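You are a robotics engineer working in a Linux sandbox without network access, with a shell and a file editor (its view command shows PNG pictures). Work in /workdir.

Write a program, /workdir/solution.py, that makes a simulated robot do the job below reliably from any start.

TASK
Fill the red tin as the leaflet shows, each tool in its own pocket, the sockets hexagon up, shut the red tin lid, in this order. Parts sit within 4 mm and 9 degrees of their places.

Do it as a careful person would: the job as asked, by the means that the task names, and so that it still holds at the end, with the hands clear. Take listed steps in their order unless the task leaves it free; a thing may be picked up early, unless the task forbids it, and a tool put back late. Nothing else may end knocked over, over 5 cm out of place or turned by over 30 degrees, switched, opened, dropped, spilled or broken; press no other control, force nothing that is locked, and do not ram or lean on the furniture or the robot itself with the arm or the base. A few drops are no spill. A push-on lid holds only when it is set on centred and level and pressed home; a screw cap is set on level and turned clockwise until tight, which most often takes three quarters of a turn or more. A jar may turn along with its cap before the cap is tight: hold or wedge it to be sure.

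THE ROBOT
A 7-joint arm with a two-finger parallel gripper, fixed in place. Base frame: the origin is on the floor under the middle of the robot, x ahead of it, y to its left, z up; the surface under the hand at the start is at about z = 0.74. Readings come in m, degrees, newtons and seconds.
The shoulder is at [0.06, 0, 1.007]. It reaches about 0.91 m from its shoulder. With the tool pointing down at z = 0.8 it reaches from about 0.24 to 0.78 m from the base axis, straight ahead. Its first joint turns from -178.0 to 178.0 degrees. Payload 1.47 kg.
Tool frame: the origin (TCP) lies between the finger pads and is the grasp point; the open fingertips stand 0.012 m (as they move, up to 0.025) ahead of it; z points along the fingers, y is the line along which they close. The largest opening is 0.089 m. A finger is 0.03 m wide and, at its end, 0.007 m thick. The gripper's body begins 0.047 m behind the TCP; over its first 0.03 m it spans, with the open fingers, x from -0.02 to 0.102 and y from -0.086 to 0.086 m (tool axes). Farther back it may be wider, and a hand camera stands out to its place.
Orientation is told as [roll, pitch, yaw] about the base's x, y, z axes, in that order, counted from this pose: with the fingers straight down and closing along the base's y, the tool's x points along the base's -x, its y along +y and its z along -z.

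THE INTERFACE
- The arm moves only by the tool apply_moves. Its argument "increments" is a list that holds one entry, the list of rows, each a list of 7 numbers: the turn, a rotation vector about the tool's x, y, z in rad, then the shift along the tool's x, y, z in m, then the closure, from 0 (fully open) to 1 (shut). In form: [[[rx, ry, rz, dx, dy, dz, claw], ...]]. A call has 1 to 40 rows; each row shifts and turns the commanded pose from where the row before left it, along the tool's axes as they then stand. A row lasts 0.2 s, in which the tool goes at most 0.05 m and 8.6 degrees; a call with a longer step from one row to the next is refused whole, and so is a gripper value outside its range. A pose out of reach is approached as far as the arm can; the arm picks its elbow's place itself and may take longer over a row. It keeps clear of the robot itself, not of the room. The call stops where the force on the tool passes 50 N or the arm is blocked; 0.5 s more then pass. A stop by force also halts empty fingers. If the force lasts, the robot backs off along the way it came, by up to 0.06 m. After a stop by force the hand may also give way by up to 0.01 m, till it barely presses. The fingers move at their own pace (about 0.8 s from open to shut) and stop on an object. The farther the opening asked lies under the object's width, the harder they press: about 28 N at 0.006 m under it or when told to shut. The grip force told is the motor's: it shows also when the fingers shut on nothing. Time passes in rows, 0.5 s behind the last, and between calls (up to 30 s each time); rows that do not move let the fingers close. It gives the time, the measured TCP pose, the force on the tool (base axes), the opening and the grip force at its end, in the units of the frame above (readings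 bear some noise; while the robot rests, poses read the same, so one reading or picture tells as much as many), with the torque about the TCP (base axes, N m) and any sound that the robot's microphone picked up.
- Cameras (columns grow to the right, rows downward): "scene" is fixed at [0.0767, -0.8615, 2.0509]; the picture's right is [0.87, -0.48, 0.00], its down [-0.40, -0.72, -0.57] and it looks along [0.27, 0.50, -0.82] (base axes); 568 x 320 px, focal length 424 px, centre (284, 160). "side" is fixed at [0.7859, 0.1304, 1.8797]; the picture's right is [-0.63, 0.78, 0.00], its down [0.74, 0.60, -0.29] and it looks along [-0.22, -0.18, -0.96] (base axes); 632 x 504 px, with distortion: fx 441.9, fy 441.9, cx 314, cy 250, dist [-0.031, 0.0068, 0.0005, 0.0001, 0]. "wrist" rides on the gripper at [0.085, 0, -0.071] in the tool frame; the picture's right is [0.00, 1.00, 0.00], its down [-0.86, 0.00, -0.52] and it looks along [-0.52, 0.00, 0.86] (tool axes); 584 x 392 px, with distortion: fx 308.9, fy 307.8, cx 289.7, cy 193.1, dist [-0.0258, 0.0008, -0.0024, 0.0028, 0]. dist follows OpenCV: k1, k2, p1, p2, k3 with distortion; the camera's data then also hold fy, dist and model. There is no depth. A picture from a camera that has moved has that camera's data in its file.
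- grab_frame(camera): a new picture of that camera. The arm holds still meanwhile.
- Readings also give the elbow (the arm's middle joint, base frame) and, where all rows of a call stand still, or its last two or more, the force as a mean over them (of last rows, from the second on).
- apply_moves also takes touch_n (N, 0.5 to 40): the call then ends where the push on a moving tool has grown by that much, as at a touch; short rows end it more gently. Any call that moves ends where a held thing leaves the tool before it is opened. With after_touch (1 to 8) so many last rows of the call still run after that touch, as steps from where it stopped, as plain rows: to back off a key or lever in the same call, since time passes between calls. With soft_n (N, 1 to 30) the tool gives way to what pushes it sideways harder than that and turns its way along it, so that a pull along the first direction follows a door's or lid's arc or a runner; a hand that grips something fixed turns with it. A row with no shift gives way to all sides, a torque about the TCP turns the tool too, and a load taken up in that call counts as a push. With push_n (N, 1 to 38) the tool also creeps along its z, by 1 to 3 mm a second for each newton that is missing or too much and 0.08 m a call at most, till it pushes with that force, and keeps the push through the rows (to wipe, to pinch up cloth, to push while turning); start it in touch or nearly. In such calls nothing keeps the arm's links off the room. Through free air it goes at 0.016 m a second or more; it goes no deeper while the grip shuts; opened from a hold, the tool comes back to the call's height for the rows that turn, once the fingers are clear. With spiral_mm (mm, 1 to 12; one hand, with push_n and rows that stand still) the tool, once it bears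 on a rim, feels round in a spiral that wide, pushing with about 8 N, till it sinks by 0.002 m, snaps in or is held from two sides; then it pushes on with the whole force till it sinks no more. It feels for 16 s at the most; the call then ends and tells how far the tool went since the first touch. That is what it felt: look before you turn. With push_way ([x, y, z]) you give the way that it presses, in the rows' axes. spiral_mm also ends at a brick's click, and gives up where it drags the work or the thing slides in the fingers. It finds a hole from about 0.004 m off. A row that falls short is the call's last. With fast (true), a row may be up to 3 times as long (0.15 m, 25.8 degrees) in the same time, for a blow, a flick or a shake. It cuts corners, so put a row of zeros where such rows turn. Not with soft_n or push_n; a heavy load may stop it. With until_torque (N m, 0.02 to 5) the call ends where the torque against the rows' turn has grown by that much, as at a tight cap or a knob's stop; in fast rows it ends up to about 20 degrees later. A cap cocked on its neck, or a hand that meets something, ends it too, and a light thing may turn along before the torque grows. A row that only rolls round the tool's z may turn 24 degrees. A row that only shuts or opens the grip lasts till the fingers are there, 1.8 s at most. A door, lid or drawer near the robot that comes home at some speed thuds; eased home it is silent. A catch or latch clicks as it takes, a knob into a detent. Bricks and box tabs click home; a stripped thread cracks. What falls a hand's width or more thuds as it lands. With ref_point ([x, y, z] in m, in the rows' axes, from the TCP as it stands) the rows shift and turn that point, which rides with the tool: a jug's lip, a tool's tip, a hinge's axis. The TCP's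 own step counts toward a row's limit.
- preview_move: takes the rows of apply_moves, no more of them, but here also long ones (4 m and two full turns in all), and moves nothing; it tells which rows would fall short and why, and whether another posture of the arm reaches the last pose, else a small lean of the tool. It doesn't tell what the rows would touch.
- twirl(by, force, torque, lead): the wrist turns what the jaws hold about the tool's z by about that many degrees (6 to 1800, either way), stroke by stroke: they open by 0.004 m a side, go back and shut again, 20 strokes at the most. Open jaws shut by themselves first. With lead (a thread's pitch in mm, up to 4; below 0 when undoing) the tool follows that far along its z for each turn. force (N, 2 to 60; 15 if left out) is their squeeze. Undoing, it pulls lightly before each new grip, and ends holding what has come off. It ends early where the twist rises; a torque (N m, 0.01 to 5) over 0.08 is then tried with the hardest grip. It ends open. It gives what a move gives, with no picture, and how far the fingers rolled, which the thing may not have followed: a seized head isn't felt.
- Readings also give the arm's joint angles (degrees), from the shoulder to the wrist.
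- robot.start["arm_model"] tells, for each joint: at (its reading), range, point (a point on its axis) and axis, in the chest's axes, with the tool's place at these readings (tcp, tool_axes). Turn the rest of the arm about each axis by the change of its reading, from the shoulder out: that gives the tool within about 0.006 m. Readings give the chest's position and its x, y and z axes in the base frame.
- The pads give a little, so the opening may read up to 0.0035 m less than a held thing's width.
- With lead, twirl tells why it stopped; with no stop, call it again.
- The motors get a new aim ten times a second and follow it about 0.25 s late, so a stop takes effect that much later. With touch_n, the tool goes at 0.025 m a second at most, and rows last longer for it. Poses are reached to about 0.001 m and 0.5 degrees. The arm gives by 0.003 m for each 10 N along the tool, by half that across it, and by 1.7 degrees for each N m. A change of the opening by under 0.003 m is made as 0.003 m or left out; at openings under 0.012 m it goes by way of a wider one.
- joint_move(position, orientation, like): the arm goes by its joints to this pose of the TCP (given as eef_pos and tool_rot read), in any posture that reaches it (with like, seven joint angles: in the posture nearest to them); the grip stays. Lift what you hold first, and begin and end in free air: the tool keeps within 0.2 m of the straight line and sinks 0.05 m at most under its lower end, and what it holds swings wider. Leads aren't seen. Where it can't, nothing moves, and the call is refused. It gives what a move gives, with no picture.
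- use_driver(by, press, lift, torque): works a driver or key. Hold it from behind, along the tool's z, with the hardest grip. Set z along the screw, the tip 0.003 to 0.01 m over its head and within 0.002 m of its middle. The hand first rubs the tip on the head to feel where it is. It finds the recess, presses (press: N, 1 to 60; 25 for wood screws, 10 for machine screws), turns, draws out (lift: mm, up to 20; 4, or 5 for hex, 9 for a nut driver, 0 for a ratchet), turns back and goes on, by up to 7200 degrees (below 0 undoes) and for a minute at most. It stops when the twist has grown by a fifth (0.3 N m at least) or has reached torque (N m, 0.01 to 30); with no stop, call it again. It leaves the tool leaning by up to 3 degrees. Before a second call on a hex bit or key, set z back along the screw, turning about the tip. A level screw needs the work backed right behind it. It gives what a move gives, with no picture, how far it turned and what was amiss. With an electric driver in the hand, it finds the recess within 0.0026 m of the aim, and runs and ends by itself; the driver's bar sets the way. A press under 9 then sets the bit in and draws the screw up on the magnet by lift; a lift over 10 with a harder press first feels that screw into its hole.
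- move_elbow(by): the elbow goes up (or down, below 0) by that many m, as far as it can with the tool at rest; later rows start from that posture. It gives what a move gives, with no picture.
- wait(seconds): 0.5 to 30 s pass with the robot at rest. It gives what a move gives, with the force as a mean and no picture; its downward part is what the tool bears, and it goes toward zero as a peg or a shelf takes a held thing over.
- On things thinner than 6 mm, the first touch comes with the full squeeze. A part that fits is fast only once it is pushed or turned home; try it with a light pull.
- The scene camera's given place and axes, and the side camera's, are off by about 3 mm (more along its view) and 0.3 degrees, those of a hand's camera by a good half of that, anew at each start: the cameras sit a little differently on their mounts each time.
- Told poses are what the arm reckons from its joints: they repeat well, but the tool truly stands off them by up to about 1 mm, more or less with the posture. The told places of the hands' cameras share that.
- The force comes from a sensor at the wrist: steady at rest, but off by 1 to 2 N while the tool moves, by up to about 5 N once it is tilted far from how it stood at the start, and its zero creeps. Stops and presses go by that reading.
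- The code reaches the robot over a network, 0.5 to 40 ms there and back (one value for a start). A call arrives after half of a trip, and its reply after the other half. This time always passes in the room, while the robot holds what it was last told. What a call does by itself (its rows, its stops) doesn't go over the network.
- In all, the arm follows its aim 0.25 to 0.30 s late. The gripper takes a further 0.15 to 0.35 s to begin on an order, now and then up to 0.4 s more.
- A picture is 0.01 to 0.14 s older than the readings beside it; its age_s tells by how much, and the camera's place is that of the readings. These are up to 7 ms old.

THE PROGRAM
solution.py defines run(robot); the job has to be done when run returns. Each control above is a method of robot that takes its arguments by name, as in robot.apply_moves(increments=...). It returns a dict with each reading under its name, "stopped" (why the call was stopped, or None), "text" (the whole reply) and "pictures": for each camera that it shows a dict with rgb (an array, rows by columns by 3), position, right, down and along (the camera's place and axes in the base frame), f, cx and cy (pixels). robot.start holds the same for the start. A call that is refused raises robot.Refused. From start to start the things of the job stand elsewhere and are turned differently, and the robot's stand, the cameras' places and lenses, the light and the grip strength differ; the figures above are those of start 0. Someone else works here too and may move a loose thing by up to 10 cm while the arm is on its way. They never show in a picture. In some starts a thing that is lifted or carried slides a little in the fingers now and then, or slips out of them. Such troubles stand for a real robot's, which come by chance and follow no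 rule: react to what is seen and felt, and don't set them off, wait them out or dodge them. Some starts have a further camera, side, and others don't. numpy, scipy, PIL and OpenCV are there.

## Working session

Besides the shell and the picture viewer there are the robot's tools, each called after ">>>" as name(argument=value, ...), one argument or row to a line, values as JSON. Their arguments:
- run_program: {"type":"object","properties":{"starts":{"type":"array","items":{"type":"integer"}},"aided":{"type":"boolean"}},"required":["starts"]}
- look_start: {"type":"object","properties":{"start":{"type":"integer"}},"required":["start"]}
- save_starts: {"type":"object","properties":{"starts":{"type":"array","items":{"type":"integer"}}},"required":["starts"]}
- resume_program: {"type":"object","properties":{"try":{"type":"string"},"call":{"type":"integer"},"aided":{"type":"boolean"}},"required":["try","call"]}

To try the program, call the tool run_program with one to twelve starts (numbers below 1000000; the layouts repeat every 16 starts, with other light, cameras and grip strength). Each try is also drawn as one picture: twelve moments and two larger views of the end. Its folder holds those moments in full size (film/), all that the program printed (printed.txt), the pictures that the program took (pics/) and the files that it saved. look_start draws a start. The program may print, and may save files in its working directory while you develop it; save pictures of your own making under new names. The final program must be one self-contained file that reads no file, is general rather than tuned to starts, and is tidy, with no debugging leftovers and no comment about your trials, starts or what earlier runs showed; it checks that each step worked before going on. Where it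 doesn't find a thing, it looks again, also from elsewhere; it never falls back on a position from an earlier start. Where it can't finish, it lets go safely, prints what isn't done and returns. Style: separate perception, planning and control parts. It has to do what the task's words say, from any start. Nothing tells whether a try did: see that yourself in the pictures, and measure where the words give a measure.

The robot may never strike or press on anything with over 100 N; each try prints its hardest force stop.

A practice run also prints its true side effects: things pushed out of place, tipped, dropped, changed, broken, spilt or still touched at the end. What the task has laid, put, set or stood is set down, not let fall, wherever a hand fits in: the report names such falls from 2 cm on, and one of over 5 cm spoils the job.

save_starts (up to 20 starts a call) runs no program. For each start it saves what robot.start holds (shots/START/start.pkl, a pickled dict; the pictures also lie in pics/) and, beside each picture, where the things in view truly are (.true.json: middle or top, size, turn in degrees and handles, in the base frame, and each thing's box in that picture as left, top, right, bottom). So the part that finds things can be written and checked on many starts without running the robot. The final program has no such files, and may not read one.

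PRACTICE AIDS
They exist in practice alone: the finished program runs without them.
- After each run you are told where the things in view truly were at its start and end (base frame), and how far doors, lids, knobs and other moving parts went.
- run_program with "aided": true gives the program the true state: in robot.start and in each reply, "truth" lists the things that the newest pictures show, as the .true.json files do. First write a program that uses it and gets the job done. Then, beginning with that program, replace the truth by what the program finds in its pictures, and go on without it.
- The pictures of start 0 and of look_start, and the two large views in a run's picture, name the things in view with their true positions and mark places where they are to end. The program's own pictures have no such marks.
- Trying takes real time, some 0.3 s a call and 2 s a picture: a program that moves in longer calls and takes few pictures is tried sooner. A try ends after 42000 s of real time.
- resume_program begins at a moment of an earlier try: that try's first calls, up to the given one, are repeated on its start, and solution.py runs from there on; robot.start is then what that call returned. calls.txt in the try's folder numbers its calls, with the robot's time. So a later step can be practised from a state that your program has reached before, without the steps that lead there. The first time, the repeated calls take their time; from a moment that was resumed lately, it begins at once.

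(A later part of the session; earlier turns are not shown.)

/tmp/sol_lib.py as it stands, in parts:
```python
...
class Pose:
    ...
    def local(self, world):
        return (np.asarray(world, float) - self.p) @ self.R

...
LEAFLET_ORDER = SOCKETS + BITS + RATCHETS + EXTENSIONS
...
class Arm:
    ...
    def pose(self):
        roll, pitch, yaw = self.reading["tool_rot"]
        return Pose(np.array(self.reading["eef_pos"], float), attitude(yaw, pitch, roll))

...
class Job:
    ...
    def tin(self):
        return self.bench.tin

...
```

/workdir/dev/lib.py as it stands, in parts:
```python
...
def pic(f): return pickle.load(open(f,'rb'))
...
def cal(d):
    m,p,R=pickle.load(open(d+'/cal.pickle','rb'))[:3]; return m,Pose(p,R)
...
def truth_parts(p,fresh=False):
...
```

```bash
cd /workdir && cat src/r_arm* src/s_job* src/t_lid*
```

```text
# ======================================================================================
# Control: the arm
# ======================================================================================

class Setback(Exception):
    """A step did not work; the job looks again and goes on from what it finds."""


class Arm:
    """Moves the tool through poses in the base frame and keeps track of the commanded pose."""

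    def __init__(self, robot):
        self.robot, self.reading = robot, robot.start
        self.aim, self.claw = self.pose, 1 - self.opening / FULL_OPENING
        self.mount = np.zeros(6)
        self.clicks = 0

    @property
    def pose(self):
        roll, pitch, yaw = self.reading["tool_rot"]
        return Pose(np.array(self.reading["eef_pos"], float), attitude(yaw, pitch, roll))

    @property
    def opening(self):
        return self.reading["gripper_width"]

    def look(self):
        return View(self.robot.grab_frame(camera="wrist")["pictures"]["wrist"], self.opening, self.mount)

    def send(self, poses, **options):
        """Run through the poses, one a row. False if the robot stopped on the way."""
        rows, last = [], self.aim
        for pose in poses:
            step, last = last.inverse() @ pose, pose
            rows.append([*Rotation.from_matrix(step.R).as_rotvec().tolist(), *step.p.tolist(), float(self.claw)])
        for first in range(0, len(rows), 40):
            self.reading = self.robot.apply_moves(increments=[rows[first:first + 40]], **options)
            self.clicks += "click" in str(self.reading.get("heard"))
            if self.reading["stopped"]:
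                self.aim = self.pose
                return False
        off = last.inverse() @ self.pose
        if np.linalg.norm(off.p) > 3 * MM or Rotation.from_matrix(off.R).magnitude() > np.radians(1.2):
            self.aim = self.pose
        elif np.linalg.norm(last.p - self.aim.p) > 2 * MM:
            self.aim = last.moved((self.pose.p - last.p) / 2)
        else:
            self.aim = last
        return np.linalg.norm(off.p) < 6 * MM

    def travel(self, waypoints, step=0.035, opening=None):
        """Go through free air, pausing at each corner so that it is not cut, and come out with that opening."""
        poses, last = [], self.aim
        if opening is not None and abs(opening - self.opening) > 2 * MM:
            self.travel(waypoints[:1], step)
            self.set_opening(opening)
            waypoints, last = waypoints[1:], self.aim
        for point in waypoints:
            leg = between(last, point, step)
            if np.linalg.norm(point.p - last.p) > 0.2 * MM or not np.allclose(point.R, last.R, atol=1e-3):
                poses += leg + [point]
            last = point
        if not self.send(poses + [last]):
            raise Setback(f"the arm fell short of its way ({self.reading['stopped'] or 'out of reach'})")

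    def shift(self, by, step=0.012):
        self.travel([self.aim.moved(by)], step)

    def feel(self, target, force=3.0, step=3 * MM):
        """Move straight to a pose until something is touched. Returns how much of the way was left."""
        start, way = self.aim, unit(target.p - self.aim.p)
        if self.send(between(start, target, step), touch_n=force):
            return 0.0
        return max((target.p - self.pose.p) @ way, 0.0)

    def set_opening(self, opening):
        self.claw = float(np.clip(1 - opening / FULL_OPENING, 0, 1))
        self.send([self.aim])

    def unwind(self, tool):
        """Go to a pose in free air by the joints, into the plain posture with the elbow up."""
        yaw, pitch, roll = angles_of(tool.R)
        self.reading = self.robot.joint_move(position=tool.p.tolist(), orientation=[roll, pitch, yaw],
                                             like=posture([tool])[0][0].tolist())
        self.aim = self.pose if self.reading["stopped"] else tool

    @property
    def swivel(self):
        """How far the elbow has swung aside."""
        return abs(self.reading["joint angles"][2])

    def raise_elbow(self):
        self.reading = self.robot.move_elbow(by=0.2)
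        self.aim = self.pose


# ======================================================================================
# Control: the job
# ======================================================================================

HOME = Pose(np.array([0.52, 0.0, 1.12]), attitude(180, 20))
STEPS_PER_TOOL = 12
TOUCH = 3.0
# Camera places over the tin, with the tool's yaw and pitch, that tell the camera's mount from the tin's place.
CALIBRATION_VIEWS = (((0, 0, 0.22), 180, 15), ((-0.015, -0.14, 0.18), 90, 0), ((-0.015, -0.02, 0.18), 90, 0),
                     ((-0.015, 0.04, 0.18), 270, 0), ((-0.015, 0.16, 0.18), 270, 0))
SURVEY_PLACES = ([(0.14, 0.24), (0.14, 0.42)] + [(-0.03, v) for v in (0.44, 0.22, 0, -0.22, -0.44)]
                 + [(0.14, -0.24), (0.14, -0.42)] + [(-0.2, v) for v in (-0.44, -0.22, 0, 0.22, 0.44)])


class Job:
    """Keeps track of where the tools are and brings them into the tin one by one."""

    def __init__(self, robot):
        self.arm = Arm(robot)
        self.bench = None
        self.loose, self.seated = [], {}
        self.held = None            # the part between the fingers, in the tool's frame
        self.vain_surveys = 0

    @property
    def tin(self):
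        return self.bench.tin

    @property
    def missing(self):
        return [kind for kind in LEAFLET_ORDER if kind not in self.seated]

    def parts(self, but=None):
        return [sighting.part for sighting in self.loose if sighting is not but] + list(self.seated.values())

    def scene(self, but=None, lid_angle=LID_OPEN):
        return Scene(self.tin, self.parts(but), self.bench.fittings, lid_angle)

    # ---------------------------------------------------------------------- moving about

    def go(self, goal, scene=None, opening=None):
        """Travel to a tool pose, the empty fingers opening as given on the way."""
        arm, scene = self.arm, scene or self.scene()
        widest = max(arm.opening, opening or 0)
        if self.held is None and 25 < arm.swivel < 70:
            arm.raise_elbow()
        way = scene.route(arm.aim, goal, widest, self.held)
        if self.held is None and (way is None or arm.swivel > 35):
            arm.travel(scene.route(arm.aim, HOME, arm.opening) or [arm.aim.moved(UP * 0.12)])
            arm.unwind(HOME)
            way = scene.route(HOME, goal, opening or widest)
        if way is None:
            raise Setback("there is no clear way for the arm")
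        arm.travel(way, opening=opening)

    def look_at(self, target, directions, distance, count=1):
        """So many views of a place, from the first directions that the camera can get to and that lie well apart."""
        views, taken, scene = [], [], self.scene()
        for direction in directions:
            if len(views) < count and all(angle_between(direction, other) > 17 for other in taken):
                tool = scene.lookout(target, direction, distance, self.arm.aim)
                if tool is not None:
                    with suppress(Setback):
                        self.go(tool, scene, FULL_OPENING)
                        views.append(self.arm.look())
                        taken.append(direction)
        return views

    def look_closely(self, sighting):
        """Views from round a standing part, or across and along a lying one; from new sides after a failed grip."""
        part, anew = sighting.part, turn(UP, 20 * len(sighting.failed_grips))
        if part.standing:
            directions = sight_lines(anew @ self.tin.x, (100, 180, -100, 45, -45, 140, -140, 0))
            return self.look_at(part.pose.p + UP * 0.01, directions, 0.165, 3)
        directions = sight_lines(anew @ part.pose.y, (0, 90, 180, 270, 45, 135, 225, 315))
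        return self.look_at(part.pose.p, directions, 0.21 if part.kind.half_length > 0.05 else 0.165, 4)

    def look_into_tin(self, place, distance):
        return self.look_at(self.tin.point(place), sight_lines(self.tin.x, (-140, 70, 140, -70, 180), 0.6), distance, 2)

    # ---------------------------------------------------------------------- finding things

    def get_bearings(self):
        """Find the tin, and measure its place together with the hand camera's mount."""
        arm = self.arm
        arm.set_opening(FULL_OPENING)
        for shift in ((0, 0, 0), (0, -0.15, 0), (0, 0.15, 0), (-0.08, -0.3, 0), (-0.08, 0.3, 0), (0.04, 0, -0.06)):
            arm.unwind(HOME.moved(shift))
            tin = find_tin(arm.look())
            if tin is None:
                continue
            self.bench, views = Bench(tin), []
            for camera, yaw, pitch in CALIBRATION_VIEWS:
                axes = tin.R @ attitude(yaw, pitch)
                with suppress(Setback):
                    self.go(Pose(tin.point(camera) - axes @ CAMERA_MOUNT, axes))
                    views.append(arm.look())
            _, tin, misfit = calibrate(views, tin)
            if misfit < 0.6:
                self.bench = Bench(tin)
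                arm.mount, tin, _ = calibrate(views, tin, self.feel_foam())
                self.bench = Bench(tin, tints=foam_tints([View(v.picture, v.opening, arm.mount) for v in views], tin))
                return
        raise Setback("the tin was not found")

    def feel_foam(self):
        """The foam's height by touch, or None if nothing is felt about where it was seen."""
        spot = Pose(self.tin.point((0, -0.045, fingertip_reach(0))), self.tin.R @ attitude(270))
        self.go(spot.moved(UP * 0.03), opening=0)
        self.arm.shift(-UP * 0.02)
        left = self.arm.feel(spot.moved(-UP * 6 * MM), TOUCH, 2 * MM)
        height = self.arm.pose.p[2] - fingertip_reach(0)
        self.arm.shift(UP * 0.04)
        return height if 0 < left < 12 * MM else None

    def survey(self):
        """Look over the whole table for tools that are not accounted for; each time from other places."""
        offset = 0.06 * circle(3)[self.vain_surveys % 3] * (self.vain_surveys > 0)
        height = 0.3 - 0.03 * self.vain_surveys
        directions = [UP] + sight_lines(-self.tin.x, (0, 60, -60), 0.3)
        views = [view for u, v in SURVEY_PLACES
                 for view in self.look_at(self.tin.point((u, v, TABLE_W)) + offset, directions, height)]
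        if not self.bench.fittings:
            self.bench = replace(self.bench, wood=wood_tone(views, self.tin))
            self.bench = replace(self.bench, fittings=find_fittings([Evidence(view, self.bench) for view in views], self.tin))
        found = find_parts([Evidence(view, self.bench) for view in views], self.bench, WORK_AREA, self.missing, self.parts())
        self.loose += [Sighting(match.part) for match in found]

    def study(self, sighting):
        """Replace a sighting by what a close look shows there."""
        views = self.look_closely(sighting)
        self.loose.remove(sighting)
        closer = study(views, self.bench, sighting.part.pose.p, self.missing, self.parts()) if views else None
        if closer:
            self.loose.append(replace(closer, failed_grips=sighting.failed_grips))

    def study_all(self, wanted):
        for sighting in sorted(self.loose, key=lambda s: s.part.pose.p[1]):
            if wanted(sighting.part) and not sighting.studied:
                self.study(sighting)

    def take_stock(self, kind):
        """The missing kinds that this one could be mistaken for, and close sightings of them."""
        def alike(other):
            return other is kind or (kind.upright and other.family == kind.family)

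        kinds, surveyed = list(filter(alike, self.missing)), False
        while True:
            self.study_all(lambda part: alike(part.kind))
            sightings = [sighting for sighting in self.loose if alike(sighting.part.kind)]
            if len([s for s in sightings if len(s.failed_grips) < 4]) >= len(kinds):
                self.vain_surveys = 0
                return kinds, sightings
            self.vain_surveys += surveyed
            if self.vain_surveys >= 4:
                return kinds, sightings
            if self.vain_surveys == 1:
                self.study_all(lambda part: True)       # it may have been taken for a tool of another family
            if self.vain_surveys == 2:
                self.loose = [s for s in self.loose if s.given_up]
            self.survey()
            surveyed = True

    # ---------------------------------------------------------------------- handling a tool

    def pick_up(self, sighting, transfer):
        """Take the part; False if the last look before the grip gives reason to think again."""
        arm, seen_at = self.arm, sighting.part.pose.p
        self.go(transfer.pick.moved(-transfer.pick.z * APPROACH), self.scene(sighting), transfer.opening)
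        if not confirm(arm.look(), self.bench, sighting, self.parts(sighting)):
            raise Setback("the tool is no longer where it was seen")
        if transfer.to_seat and self.choose(transfer.part.kind) is not sighting:
            return False
        shift = sighting.part.pose.p - seen_at
        if arm.feel(transfer.pick.moved(shift), TOUCH, 4 * MM) > 2.5 * MM:
            raise Setback("the fingers met something on their way to the tool")
        arm.set_opening(0)
        if abs(arm.opening - transfer.width) > (1.5 if transfer.to_seat else 4) * MM:
            arm.set_opening(transfer.opening)
            raise Setback("the fingers did not close on the tool as they should")
        self.held = gripped(transfer.part.kind, arm.pose.inverse() @ transfer.part.pose.moved(shift))
        self.loose.remove(sighting)
        arm.shift(UP * LIFT)
        return True

    def lower(self, tool, step=2.5 * MM):
        """Lower the load until it or a finger is borne; returns how far that is above the given pose."""
        self.arm.feel(tool.moved(-UP * 5 * MM), TOUCH, step)
        if self.arm.opening < 3 * MM:
            raise Setback("the tool slipped out of the fingers")
        return self.arm.pose.p[2] - tool.p[2]

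    def release(self):
        part, self.held = Part(self.held.kind, self.arm.pose @ self.held.pose), None
        self.arm.set_opening(self.arm.opening + RELEASE_ROOM)
        self.arm.shift(UP * 0.035)
        return part

    def set_down(self, place):
        """Set the load down on bare ground; it will be looked at afresh."""
        self.go(place.moved(UP * ABOVE))
        self.arm.shift(UP * (8 * MM - ABOVE))
        self.lower(place, 2 * MM)
        self.loose.append(Sighting(self.release()))

    def insert(self, transfer):
        """Put the load into its pocket, feeling round for it if need be, and let go."""
        arm, kind = self.arm, self.held.kind
        self.go(transfer.place.moved(UP * ABOVE))
        marks = [index for index, colour in enumerate([None] * len(SOCKETS) + list(RING_TABLE))
                 if all(other.colour != colour for other in self.seated)]
        goal = relocate_tin(arm.look(), self.tin, marks) @ self.tin.inverse() @ transfer.goal
        place = transfer.place.moved(goal.p - (transfer.place @ self.held.pose).p)
        depth = kind.sink - (transfer.goal.p - self.tin.point(kind.seat.p))[2]
        for offset in search_offsets(kind, goal):
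            arm.travel([place.moved(offset + UP * (depth + 4 * MM))], 0.012)
            short = self.lower(place.moved(offset))
            if short < max(depth - 3 * MM, 3 * MM):
                break
        else:
            arm.shift(UP * LIFT)
            raise Setback("the tool does not go into its pocket")
        if short > 3 * MM:
            arm.feel(place.moved(offset), 12, 2 * MM)
        self.release()

    def check_seat(self, kind):
        """Look into a pocket and note whether its tool is there."""
        part = Part(kind, self.tin @ kind.seat)
        self.seated.pop(kind, None)
        others = self.parts()
        views = self.look_into_tin(kind.seat.p, 0.21 if kind.half_length > 0.05 else 0.18)
        if views and in_its_seat(views, self.bench, kind, others):
            self.seated[kind] = part
        return kind in self.seated

    def let_go(self):
        """After a setback: set down what is still held, on bare ground if it can be, and lift the hand clear."""
        arm = self.arm
        if self.held is not None and arm.opening > 3 * MM:
            with suppress(Setback):
                part = Part(self.held.kind, arm.pose @ self.held.pose)
                place = next(iter(refuges(self.scene(), arm.aim, part, arm.opening)), None)
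                if place is not None:
                    self.set_down(place)
        if self.held is not None and arm.opening > 3 * MM:
            with suppress(Setback):
                self.lower(Pose(np.r_[arm.aim.p[:2], self.tin.p[2] + TABLE_W], arm.aim.R))
                self.loose.append(Sighting(self.release()))
        if self.held is not None:
            for sighting in self.loose:
                sighting.studied &= bool(np.linalg.norm((sighting.part.pose.p - arm.pose.p)[:2]) > 0.05)
        self.held = None
        with suppress(Setback):
            arm.shift(UP * max(self.tin.p[2] + 0.07 - arm.aim.p[2], 0))

    def choose(self, kind):
        """The sighting to handle next for the sake of this kind. Fallen sockets are stood up before any is sized."""
        kinds, sightings = self.take_stock(kind)
        fallen = [s for s in sightings if kind.family == "socket" and s.part.fallen and not s.given_up]
        return fallen[0] if fallen else identify(sightings, kinds, self.bench).get(kind)

    def carry_out(self, sighting, transfer):
        """Make one transfer; True if the part may now be in its pocket."""
        try:
            if not self.pick_up(sighting, transfer):
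                return False
            if transfer.to_seat:
                self.insert(transfer)
            else:
                self.set_down(transfer.place)
            return transfer.to_seat
        except Setback:
            sighting.studied = False
            sighting.failed_grips.append(transfer.pick)
            lost_at_seat = self.held is not None and np.linalg.norm(self.arm.pose.p - transfer.place.p) < 0.05
            self.let_go()
            return lost_at_seat and transfer.to_seat

    def put_away(self, kind):
        """Bring one tool into its pocket, by way of as many other moves as that takes."""
        for _ in range(STEPS_PER_TOOL):
            sighting = self.choose(kind)
            if sighting is None or sighting.given_up:
                return
            part = sighting.part if sighting.part.fallen else Part(kind, sighting.part.pose)
            if part.kind is kind and part.at_home(self.tin):
                self.loose.remove(sighting)
                self.seated[kind] = part
                return
            self.study_all(lambda other: np.linalg.norm(other.pose.p - part.pose.p) < 0.05 and other.kind.upright)
            transfer = plan_step(self.scene(sighting), HOME, part, sighting.failed_grips)
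            sighting.out_of_reach = transfer is None
            if transfer and self.carry_out(sighting, transfer) and self.check_seat(kind):
                return

    def fill(self):
        """Put the tools away in the leaflet's order, then go over the tin and make up for what is amiss."""
        for _ in range(2):
            for kind in self.missing:
                self.put_away(kind)
            self.check_tin()
            if not self.missing:
                return
            self.loose, self.vain_surveys = [], 0

    def check_tin(self):
        """Look over the whole tin, and more closely into each pocket that does not seem to hold its tool."""
        for middle in (-0.08, 0.08):
            views = self.look_into_tin((0, middle, 0), 0.23)
            for kind in LEAFLET_ORDER:
                if (kind.seat.p[1] > 0) == (middle > 0):
                    others = [part for part in self.seated.values() if part.kind is not kind]
                    if kind not in self.seated or not views or not in_its_seat(views, self.bench, kind, others):
                        self.check_seat(kind)


# ======================================================================================
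# Control: the lid
# ======================================================================================

PRESS_SPOT = np.array([-140 * MM, 0, LID_DEPTH])        # in the lid's frame
LID_BALANCED, LID_AJAR = 80.0, 4.0


def see_lid(job, expected):
    """The lid's angle from a look from above: the expected one, unless the picture clearly says otherwise."""
    job.go(Pose(job.tin.point((-0.1, 0, 0.3)), job.tin.R @ attitude(180, 25)), job.scene(lid_angle=expected), FULL_OPENING)
    seen = lid_angle(job.arm.look(), job.tin)
    return expected if abs(seen - expected) < 6 else seen


def swing_lid(job, start, end):
    """Take the lid by the edges of its tab and swing it. False if the tab isn't there."""
    arm, tools = job.arm, lid_swing(job.tin, start, end)
    if tools is None:
        raise Setback("the lid is out of reach")
    job.go(tools[0], job.scene(lid_angle=start), TAB_WIDTH + 10 * MM)
    if arm.feel(tools[1], 4, 4 * MM) < 3 * MM:
        arm.set_opening(0)
    holding = abs(arm.opening - TAB_WIDTH) < 4 * MM
    if holding:
        arm.send(tools[2:-1] + [tools[-2]], soft_n=5)
    arm.set_opening(TAB_WIDTH + 10 * MM)
    arm.shift(tools[-1].p - tools[-2].p if holding else tools[0].p - tools[1].p)
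    return holding


def press_lid(job, latched):
    """Press the lid down with the closed fingers, harder each time, until it has clicked and stays down."""
    arm, clicks = job.arm, job.arm.clicks
    home = Pose(lid_frame(job.tin, 0).point(PRESS_SPOT) + UP * fingertip_reach(0), job.tin.R @ attitude(180))
    job.go(home.moved(UP * 0.07), job.scene(lid_angle=15), 0)
    for force in (10, 22, 38):
        arm.feel(home.moved(-UP * 0.025), force)
        arm.shift(UP * 0.015)
        arm.feel(home.moved(-UP * 5 * MM), 2, 1.5 * MM)
        down = abs(arm.pose.p[2] - home.p[2]) < 1.8 * MM
        if down and (latched or arm.clicks > clicks):
            break
    arm.shift(UP * 0.12)
    return down


def shut_lid(job):
    """Swing the lid over, ease it down with a second grip, and press it home."""
    angle, clicks = LID_OPEN, job.arm.clicks
    for miss in (0, 0, 0, 2, -2, 4, -4):
        angle = see_lid(job, angle)
        if angle < 15:
            return press_lid(job, job.arm.clicks > clicks)
        end = LID_BALANCED if angle > 95 else LID_AJAR
        with suppress(Setback):
            angle = end if swing_lid(job, angle + miss, end) else angle
    return False


def run(robot):
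    job, shut = Job(robot), False
    try:
        job.get_bearings()
        job.fill()
        shut = not job.missing and shut_lid(job)
    except (Setback, robot.Refused) as trouble:
        print(f"Stopped: {trouble}")
        if job.bench is not None:
            job.let_go()
    if job.missing:
        print("Not in the tin: " + ", ".join(kind.name for kind in job.missing))
    if not shut:
        print("The lid is not shut.")
```

```bash
cd /workdir && cat dev/spy.py dev/an.sh dev/sh.sh dev/lib.py dev/ed.py dev/anom.py; ls runs
```

```text
# ---- development wrapper
import pickle,sys,inspect,time as _time
np.set_printoptions(precision=1,suppress=True,linewidth=200)
PIC_LIMIT=330
LOG=open('log.txt','w'); SPY=[None]
NUM={'twenty-two':22,'nineteen':19,'seventeen':17,'fifteen':15,'fourteen':14,'thirteen':13,'twelve':12,'eleven':11,'ten':10}
def kind_of(name):
    w=name.split()
    if 'leaflet' in name: return None
    if 'socket' in name: return next(k for k in SOCKETS if int(k.name[:2])==NUM[w[0]])
    if w[-1]=='bit': return next(k for k in BITS if k.colour==w[0])
    if w[-1]=='ratchet': return RATCHETS[w[0]=='small']
    if w[-1]=='extension': return EXTENSIONS[w[0]=='short']
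def say(*a): print('##',*a,file=LOG); LOG.flush()
def where():
    names=[f.function for f in inspect.stack(0)]
    return next((n for n in ('check_seat','check_tin','study','survey','pick_up','insert','get_bearings','shut_lid') if n in names),'other').replace('_','')
class Spy:
    def __init__(s,robot):
        s.r=robot; s.start=robot.start; s.Refused=robot.Refused; s.truth={}; s.n=0; s.last=robot.start; s.take(robot.start); s.calls=0; s.kind='none'; s.job=None
    def take(s,d):
        for t in d.get('truth') or []: s.truth[t['name']]=dict(t,seen=s.n)
    def __getattr__(s,name):
        def call(**kw):
            if s.n>=PIC_LIMIT: raise Stop()
            d=getattr(s.r,name)(**kw); s.calls+=1
            if name=='grab_frame':
                s.n+=1; s.take(d); p=dict(d['pictures'][kw['camera']]); p.update(truth=dict(s.truth),n=s.n,width=s.last['gripper_width'],eef_pos=s.last['eef_pos'],tool_rot=s.last['tool_rot'],call=s.calls)
                j=s.job; p['parts']=[(q.kind.name,q.pose.p,q.pose.x) for q in j.parts()]; p['held']=j.held and (j.held.kind.name,j.held.pose.p,j.held.pose.x)
                tag=s.kind+'_'+where(); pickle.dump(p,open(f'{s.n:03d}_{tag}.pkl','wb')); print(s.calls,'pic',s.n,tag,file=LOG)
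            else:
                s.last=d
                extra={k:v for k,v in d.items() if k not in ('stopped','text','time','eef_pos','tool_rot','contact_force','wrist_torque','gripper_width','grip_force','joint angles','elbow','chest position','chest axes','truth','pictures','arm_model','mean force') and not k.startswith('joints allow')}
                print(s.calls,name[:5],len(kw.get('increments',[[]])[0]),{k:v for k,v in kw.items() if k not in('increments','position','orientation','like')} or '','t',d['time'],d['eef_pos'],d['tool_rot'],'F',d['contact_force'],'w',d['gripper_width'],d['grip_force'],np.round(d['joint angles']).astype(int).tolist(),(d['stopped'] or '')[:70],extra or '',file=LOG)
            LOG.flush()
            return d
        return call
def _desc(p):
    j=SPY[0].job; s='%s %s ax %s'%(p.kind.name,j.tin.local(p.pose.p)*1e3,np.round(p.pose.x,2).tolist())
    T=[(np.linalg.norm(np.array(t['centre'])-p.pose.p),n,t) for n,t in SPY[0].truth.items() if kind_of(n)]
    if T:
        _,n,t=min(T,key=lambda x:x[0]); s+=' | true %s e %s yaw %s tilt %s'%(kind_of(n).name,(p.pose.p-t['centre'])*1e3,t['yaw'],t['tilt'])
    return s
def _after(owner,name,report):
    inner=getattr(owner,name) if owner else globals()[name]
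    def outer(*a,**k):
        t=_time.process_time(); r=inner(*a,**k)
        try: line=report(r,*a)
        except Exception as e: line='REPORT FAILED %r'%e
        if line: say(name,line,'(%.0fs)'%(_time.process_time()-t) if _time.process_time()-t>4 else '')
        return r
    setattr(owner,name,outer) if owner else globals().__setitem__(name,outer)
def _setback(s,*a): Exception.__init__(s,*a); say('SETBACK',SPY[0].kind,*a,'call',SPY[0].calls,'pic',SPY[0].n,[f.function for f in inspect.stack(0)[1:5]])
Setback.__init__=_setback
_put=Job.put_away
def _put2(s,k): SPY[0].kind=k.name.replace(' ','')[:9]; _put(s,k)
Job.put_away=_put2
def _dump(r,s):
    b=s.bench; pickle.dump((s.arm.mount,b.tin.p,b.tin.R,b.wood,b.tints,[(f.frame.p,f.frame.R,f.half) for f in b.fittings]),open('cal.pickle','wb'))
    return '%d loose, %d missing, rough: %s'%(len(s.loose),len(s.missing),'; '.join(x.part.kind.name[:9]+str(np.round(s.tin.local(x.part.pose.p)[:2]*1e3).astype(int)) for x in s.loose if not x.studied))
_after(Job,'survey',_dump)
_after(None,'calibrate',lambda r,*a:'mount %s tin %s misfit %.2f'%(r[0]*1e3,r[1].p*1e3,r[2]))
_after(Job,'feel_foam',lambda r,*a:str(r))
_after(None,'study',lambda r,v,b,place,*a:'%d views '%len(v)+('NOTHING at %s'%(b.tin.local(place)*1e3) if r is None else _desc(r.part)+' '+' '.join('%.1f/%.1f'%(d*1e3,w**-.5*1e3) for d,w in r.rings)))
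_after(None,'confirm',lambda r,v,b,s,*a:('' if r else 'REFUTED ')+_desc(s.part)+' '+' '.join('%.1f/%.1f'%(d*1e3,w**-.5*1e3) for d,w in s.rings[-1:]))
_after(None,'plan_step',lambda r,sc,st,p,*a:'NOPLAN '+_desc(p) if r is None else '%s %s pick %s place %s w %.1f o %.1f goal %s'%('SEAT' if r.to_seat else 'VIA',p.kind.name,angles_of(r.pick.R).round(),angles_of(r.place.R).round(),r.width*1e3,r.opening*1e3,sc.tin.local(r.goal.p)*1e3))
_after(Job,'lower',lambda r,*a:'short %.1f'%(r*1e3))
_after(None,'relocate_tin',lambda r,v,t,*a:str((r.p-t.p)*1e3))
_after(None,'in_its_seat',lambda r,v,b,k,*a:('' if r else 'NOTSEATED ')+where()+' '+_desc(Part(k,b.tin@k.seat)))
_after(None,'lid_angle',lambda r,*a:str(r)); _after(None,'swing_lid',lambda r,*a:str(r)); _after(None,'press_lid',lambda r,*a:str(r))
_init=Job.__init__
def _init2(s,r): _init(s,r); SPY[0].job=s
Job.__init__=_init2
_run=run
class Stop(BaseException): pass
def run(robot):
    SPY[0]=Spy(robot)
    try: _run(SPY[0])
    except Stop: say('CUT OFF')
    except Exception:
        import traceback; say('CRASH',traceback.format_exc()[-900:].replace('\n',' | '))
    say('CPU',round(_time.process_time())); say('END',SPY[0].calls,'calls',SPY[0].n,'pics',SPY[0].last['time'],'s')
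#!/bin/sh
# anomalies of runs
for d in "$@"; do echo "== $d"; grep '^##' $d/log.txt | cut -c4- | sed 's/ mm socket/s/g; s/  */ /g; s/\[ /[/g' | python3 -c "
import sys,re
last=None;n=0
for l in sys.stdin:
    bad=any(w in l for w in ('SETBACK','NOTHING','NOPLAN','NOTSEATED','REFUTED','END','False','None','CRASH','CUT OFF','REPORT')) or re.match(r'lower short ([2-9]|\d\d)',l) or (l.startswith('survey') and last)
    if l.startswith('survey'): last=1; l=l[:110]+'\n'
    if bad:
        n+=1
        if n<${MAXL:-25} or 'END' in l: print(l.rstrip()[:1000 if 'CRASH' in l else 170])
"; done
#!/bin/sh
# condensed ## log with picture numbers
grep -E '^##|pic ' $1/log.txt | sed 's/^## //; s/ mm socket/s/g; s/  */ /g; s/\[ /[/g; s/ax \[0.0, 0.0, 1.0\] //' | awk '/ pic /{if($2=="pic"){printf "p%s ",$3; next}} {print}' | cut -c1-${W:-190}
import glob,pickle,os,sys,time
src=''.join(open(f).read() for f in sorted(glob.glob('/workdir/src/[a-y]_*.py')))
open('/tmp/sol_lib.py','w').write(src)
sys.path.insert(0,'/tmp')
from sol_lib import *
import sol_lib as S
np.set_printoptions(precision=2,suppress=True,linewidth=170)
def pic(f): return pickle.load(open(f,'rb'))
def view(f,mount=np.zeros(6)):
    p=pic(f); return View(p,p['width'],mount)
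NUM={'twenty-two':22,'nineteen':19,'seventeen':17,'fifteen':15,'fourteen':14,'thirteen':13,'twelve':12,'eleven':11,'ten':10}
def size(k): return int(k.name[:2])
def kind_of(name):
    w=name.split()
    if 'leaflet' in name: return None
    if 'socket' in name: return next(k for k in SOCKETS if size(k)==NUM[w[0]])
    if w[-1]=='bit': return next(k for k in BITS if k.colour==w[0])
    if w[-1]=='ratchet': return RATCHETS[w[0]=='small']
    if w[-1]=='extension': return EXTENSIONS[w[0]=='short']
def short(k): return k.name.replace(' ','')[:9]
def cal(d):
    m,p,R=pickle.load(open(d+'/cal.pickle','rb'))[:3]; return m,Pose(p,R)
def bench_of(d):
    m,p,R,wood,tints,fit=pickle.load(open(d+'/cal.pickle','rb'))
    return m,Bench(Pose(p,R),wood,tints,tuple(Solid(Pose(a,b),c) for a,b,c in fit))
KINDS={k.name:k for k in LEAFLET_ORDER}
def parts_of(p): return [Part(KINDS[n],Pose.along(c,x)) for n,c,x in p['parts']]
def pf(d,n): return glob.glob(f'{d}/{n:03d}_*.pkl')[0]
def draw(img,v,part,col=(0,255,0),k=1):
    for s in part_solids(part):
        cv2.polylines(img,[cv2.convexHull(np.round((v.project(s.corners())+.5)*k-.5).astype(np.int32))],True,col,1)
def up(img,k): return cv2.resize(np.ascontiguousarray(img),None,fx=k,fy=k,interpolation=cv2.INTER_CUBIC).clip(0,255).astype(np.uint8)
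def crop(img,v,p,half,k=1):
    x,y=np.round(v.project(p)*k).astype(int); h=half*k
    return np.pad(img,((4*h,4*h),(4*h,4*h),(0,0)))[y+3*h:y+5*h,x+3*h:x+5*h]
def evimg(e): return (np.dstack([e.maps[...,BRIGHT],e.maps[...,ANY],0.4*e.maps[...,KNOWN]])*255).clip(0,255).astype(np.uint8)
def save(img,f='/tmp/o.png'): cv2.imwrite(f,np.ascontiguousarray(img[...,::-1]).astype(np.uint8))
def tool_of(p):
    r,pi,y=p['tool_rot']; return Pose(np.array(p['eef_pos']),attitude(y,pi,r))
def truth_parts(p,fresh=False):
    out={}
    for n,t in p['truth'].items():
        k=kind_of(n)
        if k is None or (fresh and t['seen']!=p['n']): continue
        y=np.radians(t['yaw']); c=np.array(t['centre'],float)
        if k.upright: a=np.radians(t['tilt']); ax=np.cos(a)*UP+np.sin(a)*np.array([np.sin(y),-np.cos(y),0])
        else: ax=np.array([np.cos(y),np.sin(y),0])*(-1 if k.family=='extension' else 1)
        if k.head: c[2]-=0.0065 if k is RATCHETS[0] else 0.0075
        out[k]=Part(k,Pose.along(c,ax))
    return out
def sub(f,a,b,n=1):
    p='/workdir/src/'+f; s=open(p).read()
    assert s.count(a)>=1,(f,a[:70]); assert n==0 or s.count(a)==n,(f,a[:70],s.count(a))
    open(p,'w').write(s.replace(a,b))
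def block(f,start,end,new):
    p='/workdir/src/'+f; s=open(p).read(); i=s.index(start); j=s.index(end,i+1) if end else len(s)
    open(p,'w').write(s[:i]+new+s[j:])
import sys,re,numpy as np
for d in sys.argv[1:]:
    print(d); n=0
    for l in open(d+'/log.txt'):
        if not l.startswith('##'): continue
        l=re.sub(' +',' ',l[3:].strip())
        if 'search 1 ' in l: n+=1; continue
        m=re.search(r'slid \[(.*?)\].*end \[(.*?)\]',l)
        if m:
            s=np.array(m[1].split(),float); e=np.array(m[2].split(),float)
            if np.abs(s).max()<1.8 and np.abs(e[:2]).max()<2.2: continue
            if np.abs(s).max()>100 : continue
        print('  ',l[:190])
    print('   search1 x',n)
002_start0
003_start0
004_start0
005_start0
006_start0
007_start0
008_start16
008_start17
008_start18
008_start19
008_start20
008_start21
008_start22
008_start23
009_start24
009_start25
009_start26
009_start27
009_start28
009_start29
009_start30
009_start31
010_start40
010_start43
011_start40
012_start40
012_start41
013_start42
013_start43
014_start44
014_start45
014_start46
014_start47
014_start48
014_start49
014_start50
014_start51
015_start52
015_start53
016_start54
016_start58
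017_start68
017_start71
017_start74
017_start75
018_start68
018_start71
018_start75
```

```bash
cd /workdir && ls runs/018_start75 | head -20; for d in runs/01[5-8]*; do echo == $d; dev/sh.sh $d | grep -A8 -E 'SEAT (large|small|long|short)' | grep -E 'SEAT|lower|relocate|in_its' | cut -c1-200; done | head -150
```

```text
001_none_getbearings.pkl
002_none_getbearings.pkl
003_none_getbearings.pkl
004_none_getbearings.pkl
005_none_getbearings.pkl
006_none_getbearings.pkl
007_22mmsocke_survey.pkl
008_22mmsocke_survey.pkl
009_22mmsocke_survey.pkl
010_22mmsocke_survey.pkl
011_22mmsocke_survey.pkl
012_22mmsocke_survey.pkl
013_22mmsocke_survey.pkl
014_22mmsocke_survey.pkl
015_22mmsocke_survey.pkl
016_22mmsocke_survey.pkl
017_22mmsocke_survey.pkl
018_22mmsocke_survey.pkl
019_22mmsocke_survey.pkl
020_22mmsocke_survey.pkl
== runs/015_start52
plan_step SEAT large ratchet pick [180. -0. 0.] place [90. -0. 0.] w 15.0 o 27.0 goal [13.9 42.5 -1. ] 
p191 relocate_tin [0.3 0.5 -0.7] 
lower short -0.3 
p192 p193 in_its_seat checkseat large ratchet [13.9 42.5 -1. ] ax [0.0, -1.0, 0.0] | true large ratchet e [-0.4 -0.5 -6.2] yaw -90.0 tilt 0 
plan_step SEAT small ratchet pick [180. 0. -0.] place [-90. 0. 0.] w 12.0 o 24.0 goal [-20. 63.6 -1. ] 
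p199 relocate_tin [0. -0.1 -0. ] 
lower short 5.2 
lower short 0.4 
p200 p201 in_its_seat NOTSEATED checkseat small ratchet [-20. 63.6 -1. ] ax [-0.0, 1.0, 0.0] | true small ratchet e [0.6 -1.4 -7.2] yaw 90.0 tilt 0 
plan_step SEAT small ratchet pick [90. 0. 0.] place [90. 0. 0.] w 12.0 o 24.0 goal [-20. 63.6 -1. ] 
p220 relocate_tin [-0. 0.4 -0. ] 
lower short -0.9 
p221 p222 in_its_seat NOTSEATED checkseat small ratchet [-20. 63.6 -1. ] ax [-0.0, 1.0, 0.0] | true small ratchet e [-0.4 -0.4 -7.2] yaw 90.0 tilt 0 
plan_step SEAT small ratchet pick [90. 1. 0.] place [90. 0. 0.] w 12.0 o 24.0 goal [-20. 63.6 -1. ] 
p241 relocate_tin [-0. 0.3 -0.3] 
lower short -0.1 
p242 p243 in_its_seat NOTSEATED checkseat small ratchet [-20. 63.6 -1. ] ax [-0.0, 1.0, 0.0] | true small ratchet e [0.6 -0.4 -7.2] yaw 90.0 tilt 0 
plan_step SEAT small ratchet pick [90. 1. 0.] place [90. 0. 0.] w 12.0 o 24.0 goal [-20. 63.6 -1. ] 
p262 relocate_tin [-0.1 0.4 -0.1] 
lower short 0.0 
p263 p264 in_its_seat NOTSEATED checkseat small ratchet [-20. 63.6 -1. ] ax [-0.0, 1.0, 0.0] | true small ratchet e [0.6 0.6 -7.2] yaw 90.0 tilt 0 
plan_step SEAT small ratchet pick [90. 1. 0.] place [90. 0. 0.] w 12.0 o 24.0 goal [-20. 63.6 -1. ] 
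p283 relocate_tin [-0.1 0.3 -0.2] 
lower short 6.7 
lower short 0.5 
p284 p285 in_its_seat NOTSEATED checkseat small ratchet [-20. 63.6 -1. ] ax [-0.0, 1.0, 0.0] | true small ratchet e [0.6 -0.4 -7.2] yaw 90.0 tilt 0 
plan_step SEAT small ratchet pick [90. 1. 0.] place [90. 0. 0.] w 12.0 o 24.0 goal [-20. 63.6 -1. ] 
p304 relocate_tin [0.1 0.3 -0. ] 
lower short 6.5 
lower short -0.4 
p305 p306 in_its_seat NOTSEATED checkseat small ratchet [-20. 63.6 -1. ] ax [-0.0, 1.0, 0.0] | true small ratchet e [0.6 -0.4 -7.2] yaw 90.0 tilt 0 
plan_step SEAT small ratchet pick [90. 1. 0.] place [90. 0. 0.] w 12.0 o 24.0 goal [-20. 63.6 -1. ] 
p325 relocate_tin [-0.2 0.4 -0.4] 
lower short 0.0 
p326 p327 in_its_seat NOTSEATED checkseat small ratchet [-20. 63.6 -1. ] ax [-0.0, 1.0, 0.0] | true small ratchet e [0.6 0.6 -7.2] yaw 90.0 tilt 0 
plan_step SEAT small ratchet pick [90. 1. 0.] place [90. 0. 0.] w 12.0 o 24.0 goal [-20. 63.6 -1. ] 
p346 relocate_tin [-0. 0.3 -0.3] 
lower short 5.9 
lower short 0.0 
p347 p348 in_its_seat NOTSEATED checkseat small ratchet [-20. 63.6 -1. ] ax [-0.0, 1.0, 0.0] | true small ratchet e [0.6 -0.4 -7.2] yaw 90.0 tilt 0 
plan_step SEAT small ratchet pick [90. 1. 0.] place [90. 0. 0.] w 12.0 o 24.0 goal [-20. 63.6 -1. ] 
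p367 relocate_tin [-0. 0.4 -0.2] 
lower short -0.1 
p368 p369 in_its_seat NOTSEATED checkseat small ratchet [-20. 63.6 -1. ] ax [-0.0, 1.0, 0.0] | true small ratchet e [0.6 0.6 -7.2] yaw 90.0 tilt 0 
plan_step SEAT small ratchet pick [90. 1. 0.] place [90. 0. 0.] w 12.0 o 24.0 goal [-20. 63.6 -1. ] 
p388 relocate_tin [0.1 0.4 -0.2] 
lower short 6.6 
lower short -0.1 
p389 p390 in_its_seat NOTSEATED checkseat small ratchet [-20. 63.6 -1. ] ax [-0.0, 1.0, 0.0] | true small ratchet e [0.6 -1.4 -7.2] yaw 90.0 tilt 0 
plan_step SEAT small ratchet pick [90. 0. 0.] place [90. 0. 0.] w 12.0 o 24.0 goal [-20. 63.6 -1. ] 
p409 relocate_tin [-0. 0.3 -0.2] 
lower short -0.1 
p410 p411 in_its_seat NOTSEATED checkseat small ratchet [-20. 63.6 -1. ] ax [-0.0, 1.0, 0.0] | true small ratchet e [0.6 -0.4 -7.2] yaw 90.0 tilt 0 
plan_step SEAT small ratchet pick [90. 1. 0.] place [90. 0. 0.] w 12.0 o 24.0 goal [-20. 63.6 -1. ] 
p430 relocate_tin [0.1 0.3 -0.1] 
lower short 0.8 
p431 p432 in_its_seat NOTSEATED checkseat small ratchet [-20. 63.6 -1. ] ax [-0.0, 1.0, 0.0] | true small ratchet e [-0.4 -0.4 -7.2] yaw 90.0 tilt 0 
plan_step SEAT long extension pick [116. 1. -0.] place [-90. 0. 0.] w 11.2 o 23.2 goal [-51.9 59.8 -0.3] 
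p438 relocate_tin [0.2 0.1 -0.2] 
lower short 0.3 
p439 p440 in_its_seat checkseat long extension [-51.9 59.8 -0.3] ax [-0.0, 1.0, 0.0] | true long extension e [0.8 0.8 0.5] yaw -90.0 tilt 11 
plan_step SEAT short extension pick [-158. -3. 10.] place [90. 0. 0.] w 11.2 o 23.2 goal [-51.9 -79.5 4.7] 
p446 relocate_tin [-0.1 -0.1 -0.2] 
lower short -1.7 
p447 p448 in_its_seat checkseat short extension [-51.9 -79.5 -0.3] ax [-0.0, 1.0, 0.0] | true short extension e [-0.2 0.5 0.5] yaw -89.0 tilt 172 
p449 p450 in_its_seat checktin 14s [57.9 -15.6 3. ] | true 14s e [0.6 -0.6 0.8] yaw 170.0 tilt 0 
in_its_seat checktin 13s [57.9 -44.8 3. ] | true 13s e [1.6 0.2 0.8] yaw -169.0 tilt 0 
in_its_seat checktin 12s [57.9 -72.9 3. ] | true 12s e [1.6 0.1 0.8] yaw 79.0 tilt 0 
in_its_seat checktin 11s [57.9 -100.1 3. ] | true 11s e [0.6 -0.1 0.8] yaw -119.0 tilt 0 
plan_step SEAT small ratchet pick [90. 1. 0.] place [90. 0. 0.] w 12.0 o 24.0 goal [-20. 63.6 -1. ] 
p564 relocate_tin [-0.1 0.4 -0.3] 
lower short 6.5 
lower short 0.1 
p565 p566 in_its_seat NOTSEATED checkseat small ratchet [-20. 63.6 -1. ] ax [-0.0, 1.0, 0.0] | true small ratchet e [-0.4 -1.4 -7.2] yaw 90.0 tilt 0 
plan_step SEAT small ratchet pick [90. 1. 0.] place [90. 0. 0.] w 12.0 o 24.0 goal [-20. 63.6 -1. ] 
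p585 relocate_tin [-0. 0.3 -0. ] 
lower short -0.3 
p586 p587 in_its_seat NOTSEATED checkseat small ratchet [-20. 63.6 -1. ] ax [-0.0, 1.0, 0.0] | true small ratchet e [-0.4 -0.4 -7.2] yaw 90.0 tilt 0 
plan_step SEAT small ratchet pick [90. 1. 0.] place [90. 0. 0.] w 12.0 o 24.0 goal [-20. 63.6 -1. ] 
p606 relocate_tin [0.1 0.5 -0.1] 
lower short 3.5 
p607 p608 in_its_seat NOTSEATED checkseat small ratchet [-20. 63.6 -1. ] ax [-0.0, 1.0, 0.0] | true small ratchet e [0.6 0.6 -10.2] yaw 90.0 tilt 2 
plan_step SEAT small ratchet pick [90. 4. 0.] place [90. 0. 0.] w 12.0 o 24.0 goal [-20. 63.6 -1. ] 
p627 relocate_tin [0.2 0.4 -0.3] 
lower short 6.7 
lower short -0.2 
p628 p629 in_its_seat NOTSEATED checkseat small ratchet [-20. 63.6 -1. ] ax [-0.0, 1.0, 0.0] | true small ratchet e [0.6 -1.4 -7.2] yaw 90.0 tilt 0 
plan_step SEAT small ratchet pick [90. 1. 0.] place [90. 0. 0.] w 12.0 o 24.0 goal [-20. 63.6 -1. ] 
p648 relocate_tin [-0. 0.2 -0.3] 
lower short 0.1 
p649 p650 in_its_seat NOTSEATED checkseat small ratchet [-20. 63.6 -1. ] ax [-0.0, 1.0, 0.0] | true small ratchet e [-0.4 -0.4 -7.2] yaw 90.0 tilt 0 
plan_step SEAT small ratchet pick [90. 1. 0.] place [90. 0. 0.] w 12.0 o 24.0 goal [-20. 63.6 -1. ] 
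p669 relocate_tin [-0.1 0.3 -0.2] 
lower short 1.1 
p670 p671 in_its_seat NOTSEATED checkseat small ratchet [-20. 63.6 -1. ] ax [-0.0, 1.0, 0.0] | true small ratchet e [0.6 -0.4 -7.2] yaw 90.0 tilt 0 
plan_step SEAT small ratchet pick [90. 1. 0.] place [90. 0. 0.] w 12.0 o 24.0 goal [-20. 63.6 -1. ] 
p690 relocate_tin [0.3 0.3 -0.2] 
lower short -0.7 
p691 p692 in_its_seat NOTSEATED checkseat small ratchet [-20. 63.6 -1. ] ax [-0.0, 1.0, 0.0] | true small ratchet e [0.6 0.6 -7.2] yaw 90.0 tilt 0 
plan_step SEAT small ratchet pick [90. 1. 0.] place [90. 0. 0.] w 12.0 o 24.0 goal [-20. 63.6 -1. ] 
p711 relocate_tin [0.1 0.5 -0.4] 
lower short 0.3 
p712 p713 in_its_seat NOTSEATED checkseat small ratchet [-20. 63.6 -1. ] ax [-0.0, 1.0, 0.0] | true small ratchet e [-0.4 0.6 -7.2] yaw 90.0 tilt 0 
plan_step SEAT small ratchet pick [90. 1. 0.] place [90. 0. 0.] w 12.0 o 24.0 goal [-20. 63.6 -1. ] 
p732 relocate_tin [0.3 0.4 -0.4] 
lower short 1.5 
p733 p734 in_its_seat NOTSEATED checkseat small ratchet [-20. 63.6 -1. ] ax [-0.0, 1.0, 0.0] | true small ratchet e [-0.4 0.6 -7.2] yaw 90.0 tilt 0 
plan_step SEAT small ratchet pick [90. 1. 0.] place [90. 0. 0.] w 12.0 o 24.0 goal [-20. 63.6 -1. ] 
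p753 relocate_tin [0.2 0.4 -0. ] 
lower short 5.8 
lower short -0.1 
p754 p755 in_its_seat NOTSEATED checkseat small ratchet [-20. 63.6 -1. ] ax [-0.0, 1.0, 0.0] | true small ratchet e [0.6 -1.4 -7.2] yaw 90.0 tilt 0 
plan_step SEAT small ratchet pick [90. 1. 0.] place [90. 0. 0.] w 12.0 o 24.0 goal [-20. 63.6 -1. ] 
p774 relocate_tin [0. 0.5 -0.6] 
lower short 0.6 
p775 p776 in_its_seat NOTSEATED checkseat small ratchet [-20. 63.6 -1. ] ax [-0.0, 1.0, 0.0] | true small ratchet e [-0.4 -0.4 -7.2] yaw 90.0 tilt 0 
plan_step SEAT small ratchet pick [90. 1. 0.] place [90. 0. 0.] w 12.0 o 24.0 goal [-20. 63.6 -1. ] 
p795 relocate_tin [0.3 0.4 -0.2] 
lower short 0.7 
p796 p797 in_its_seat NOTSEATED checkseat small ratchet [-20. 63.6 -1. ] ax [-0.0, 1.0, 0.0] | true small ratchet e [-0.4 0.6 -7.2] yaw 90.0 tilt 0 
p798 p799 in_its_seat checktin 14s [57.9 -15.6 3. ] | true 14s e [0.6 -0.6 0.8] yaw 170.0 tilt 0 
in_its_seat checktin 13s [57.9 -44.8 3. ] | true 13s e [0.6 0.2 0.8] yaw -169.0 tilt 0 
in_its_seat checktin 12s [57.9 -72.9 3. ] | true 12s e [0.6 0.1 0.8] yaw 79.0 tilt 0 
in_its_seat checktin 11s [57.9 -100.1 3. ] | true 11s e [-0.4 -1.1 0.8] yaw -119.0 tilt 0 
== runs/015_start53
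plan_step SEAT large ratchet pick [-180. -0. 0.] place [90. -0. 0.] w 15.0 o 27.0 goal [13.9 42.5 -1. ] 
p162 relocate_tin [-0.2 0.7 -0.7] 
lower short 0.2 
p163 p164 in_its_seat checkseat large ratchet [13.9 42.5 -1. ] ax [0.0, -1.0, 0.0] | true large ratchet e [-1.1 -0. -7.4] yaw -90.0 tilt 0 
plan_step SEAT small ratchet pick [-180. 0. 0.] place [-90. 0. 0.] w 12.0 o 24.0 goal [-20. 63.6 -1. ] 
p170 relocate_tin [0.3 -0.1 0.1] 
lower short 0.2 
p171 p172 in_its_seat NOTSEATED checkseat small ratchet [-20. 63.6 -1. ] ax [-0.0, 1.0, 0.0] | true small ratchet e [-0. 1.1 -8.4] yaw 90.0 tilt 0 
plan_step SEAT small ratchet pick [90. 1. 0.] place [90. 0. 0.] w 12.0 o 24.0 goal [-20. 63.6 -1. ] 
p192 relocate_tin [-0.1 0.2 -0.2] 
lower short 6.8 
lower short 1.2 
p193 p194 in_its_seat NOTSEATED checkseat small ratchet [-20. 63.6 -1. ] ax [-0.0, 1.0, 0.0] | true small ratchet e [-0. 0.1 -8.4] yaw 90.0 tilt 0 
plan_step SEAT small ratchet pick [90. 1. 0.] place [90. 0. 0.] w 12.0 o 24.0 goal [-20. 63.6 -1. ] 
p214 relocate_tin [0. 0.2 -0.2] 
lower short 0.2 
p215 p216 in_its_seat NOTSEATED checkseat small ratchet [-20. 63.6 -1. ] ax [-0.0, 1.0, 0.0] | true small ratchet e [-0. 0.1 -8.4] yaw 90.0 tilt 0 
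plan_step SEAT small ratchet pick [90. 2. 0.] place [90. 0. 0.] w 12.0 o 24.0 goal [-20. 63.6 -1. ] 
p236 relocate_tin [-0.2 0.2 -0.2] 
lower short 1.1 
p237 p238 in_its_seat NOTSEATED checkseat small ratchet [-20. 63.6 -1. ] ax [-0.0, 1.0, 0.0] | true small ratchet e [-1. 0.1 -8.4] yaw 90.0 tilt 0 
plan_step SEAT small ratchet pick [90. 1. 0.] place [90. 0. 0.] w 12.0 o 24.0 goal [-20. 63.6 -1. ] 
p258 relocate_tin [-0.2 0.2 -0.3] 
lower short 0.7 
```

```bash
cd /workdir && cat > dev/t_seats.py <<'E'
from lib import *
import collections
out=collections.defaultdict(list)
for d in sorted(glob.glob('runs/01[2-9]*')+glob.glob('runs/0[2-9]*')):
    try: m,tin=cal(d)
    except Exception as e: continue
    fs=sorted(glob.glob(d+'/[0-9]*.pkl'))
    if not fs: continue
    p=pic(fs[-1])
    for k,q in truth_parts(p).items():
        e=tin.local(q.pose.p)-k.seat.p
        if np.linalg.norm(e[:2])<.004: out[k].append(e*1e3)
for k in LEAFLET_ORDER:
    a=np.array(out[k])
    if len(a): print(k.name,len(a),'mean',a.mean(0),'sd',a.std(0),'min',a.min(0),'max',a.max(0))
E
python3 dev/t_seats.py
for d in runs/01[4-8]*; do dev/sh.sh $d | awk '/plan_step SEAT/{k=$3" "$4; if($3 ~ /^[0-9]/)k=$3; n=0} /lower short/{n++; s=s" "$3} /in_its_seat.*checkseat/{if(n>1)print k, n, s; s=""; n=0}'; done | grep -v 'small rat' | sort | head -70
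```

```text
22 mm socket 17 mean [0.   0.17 0.05] sd [0.54 0.6  0.62] min [-1.24 -1.07 -1.  ] max [1.01 1.76 1.22]
19 mm socket 15 mean [0.34 0.24 0.04] sd [0.56 0.55 0.64] min [-0.73 -0.44 -1.  ] max [1.14 1.23 1.22]
17 mm socket 17 mean [0.15 0.2  0.05] sd [0.5  0.47 0.62] min [-0.71 -0.66 -1.  ] max [1.07 0.81 1.22]
15 mm socket 15 mean [0.41 0.21 0.12] sd [0.56 0.45 0.61] min [-0.69 -0.37 -1.  ] max [1.24 0.95 1.22]
14 mm socket 16 mean [0.33 0.18 0.09] sd [0.43 0.58 0.62] min [-0.61 -0.77 -1.  ] max [1.3  1.34 1.22]
13 mm socket 14 mean [ 0.1   0.2  -0.03] sd [0.62 0.47 0.56] min [-1.18 -0.65 -1.  ] max [1.31 1.34 1.12]
12 mm socket 15 mean [ 0.21 -0.05 -0.01] sd [0.42 0.39 0.58] min [-0.64 -0.62 -1.  ] max [0.96 0.58 1.12]
11 mm socket 14 mean [ 0.19 -0.06  0.1 ] sd [0.67 0.67 0.62] min [-0.83 -1.32 -1.  ] max [1.37 1.06 1.22]
10 mm socket 16 mean [ 0.16 -0.05  0.1 ] sd [0.4  0.58 0.6 ] min [-0.61 -1.05 -1.  ] max [1.05 1.14 1.22]
red bit 17 mean [-0.07  0.09  0.05] sd [0.33 0.38 0.62] min [-0.74 -0.47 -1.  ] max [0.36 0.82 1.22]
yellow bit 17 mean [-0.06  0.03  0.05] sd [0.35 0.54 0.62] min [-0.74 -0.82 -1.  ] max [0.4  0.98 1.22]
green bit 17 mean [-0.05  0.14  0.05] sd [0.36 0.64 0.62] min [-0.74 -0.82 -1.  ] max [0.45 1.46 1.22]
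blue bit 15 mean [-0.01 -0.02  0.03] sd [0.3  0.48 0.54] min [-0.74 -0.85 -1.  ] max [0.36 1.01 1.12]
orange bit 17 mean [ 0.   -0.05  0.05] sd [0.47 0.46 0.62] min [-0.74 -0.85 -1.  ] max [1.28 1.03 1.22]
white bit 16 mean [-0.01 -0.07  0.01] sd [0.4  0.35 0.62] min [-0.74 -0.49 -1.  ] max [0.69 0.68 1.22]
large ratchet 16 mean [0.66 0.44 0.63] sd [0.54 0.58 0.76] min [-0.34 -0.33 -0.5 ] max [1.3  1.95 2.35]
small ratchet 15 mean [ 0.29 -0.05  0.58] sd [0.58 0.42 0.58] min [-0.77 -0.81 -0.34] max [1.24 0.79 1.72]
long extension 14 mean [0.12 0.04 0.29] sd [0.65 0.8  0.51] min [-1.02 -1.26 -0.54] max [0.93 1.52 1.42]
short extension 5 mean [-0.17 -0.4   0.2 ] sd [0.63 0.41 0.41] min [-0.83 -0.94 -0.54] max [0.85 0.08 0.66]
13s 2  10.5 -0.2
17s 2  10.2 -0.7
17s 2  11.0 -0.3
blue bit 2  9.0 -0.5
blue bit 2  9.1 -0.8
green bit 2  8.8 -0.2
red bit 5  8.9 8.9 7.6 8.9 -0.9
white bit 2  9.0 -0.6
white bit 2  9.1 -1.1
yellow bit 2  9.3 -0.8
```

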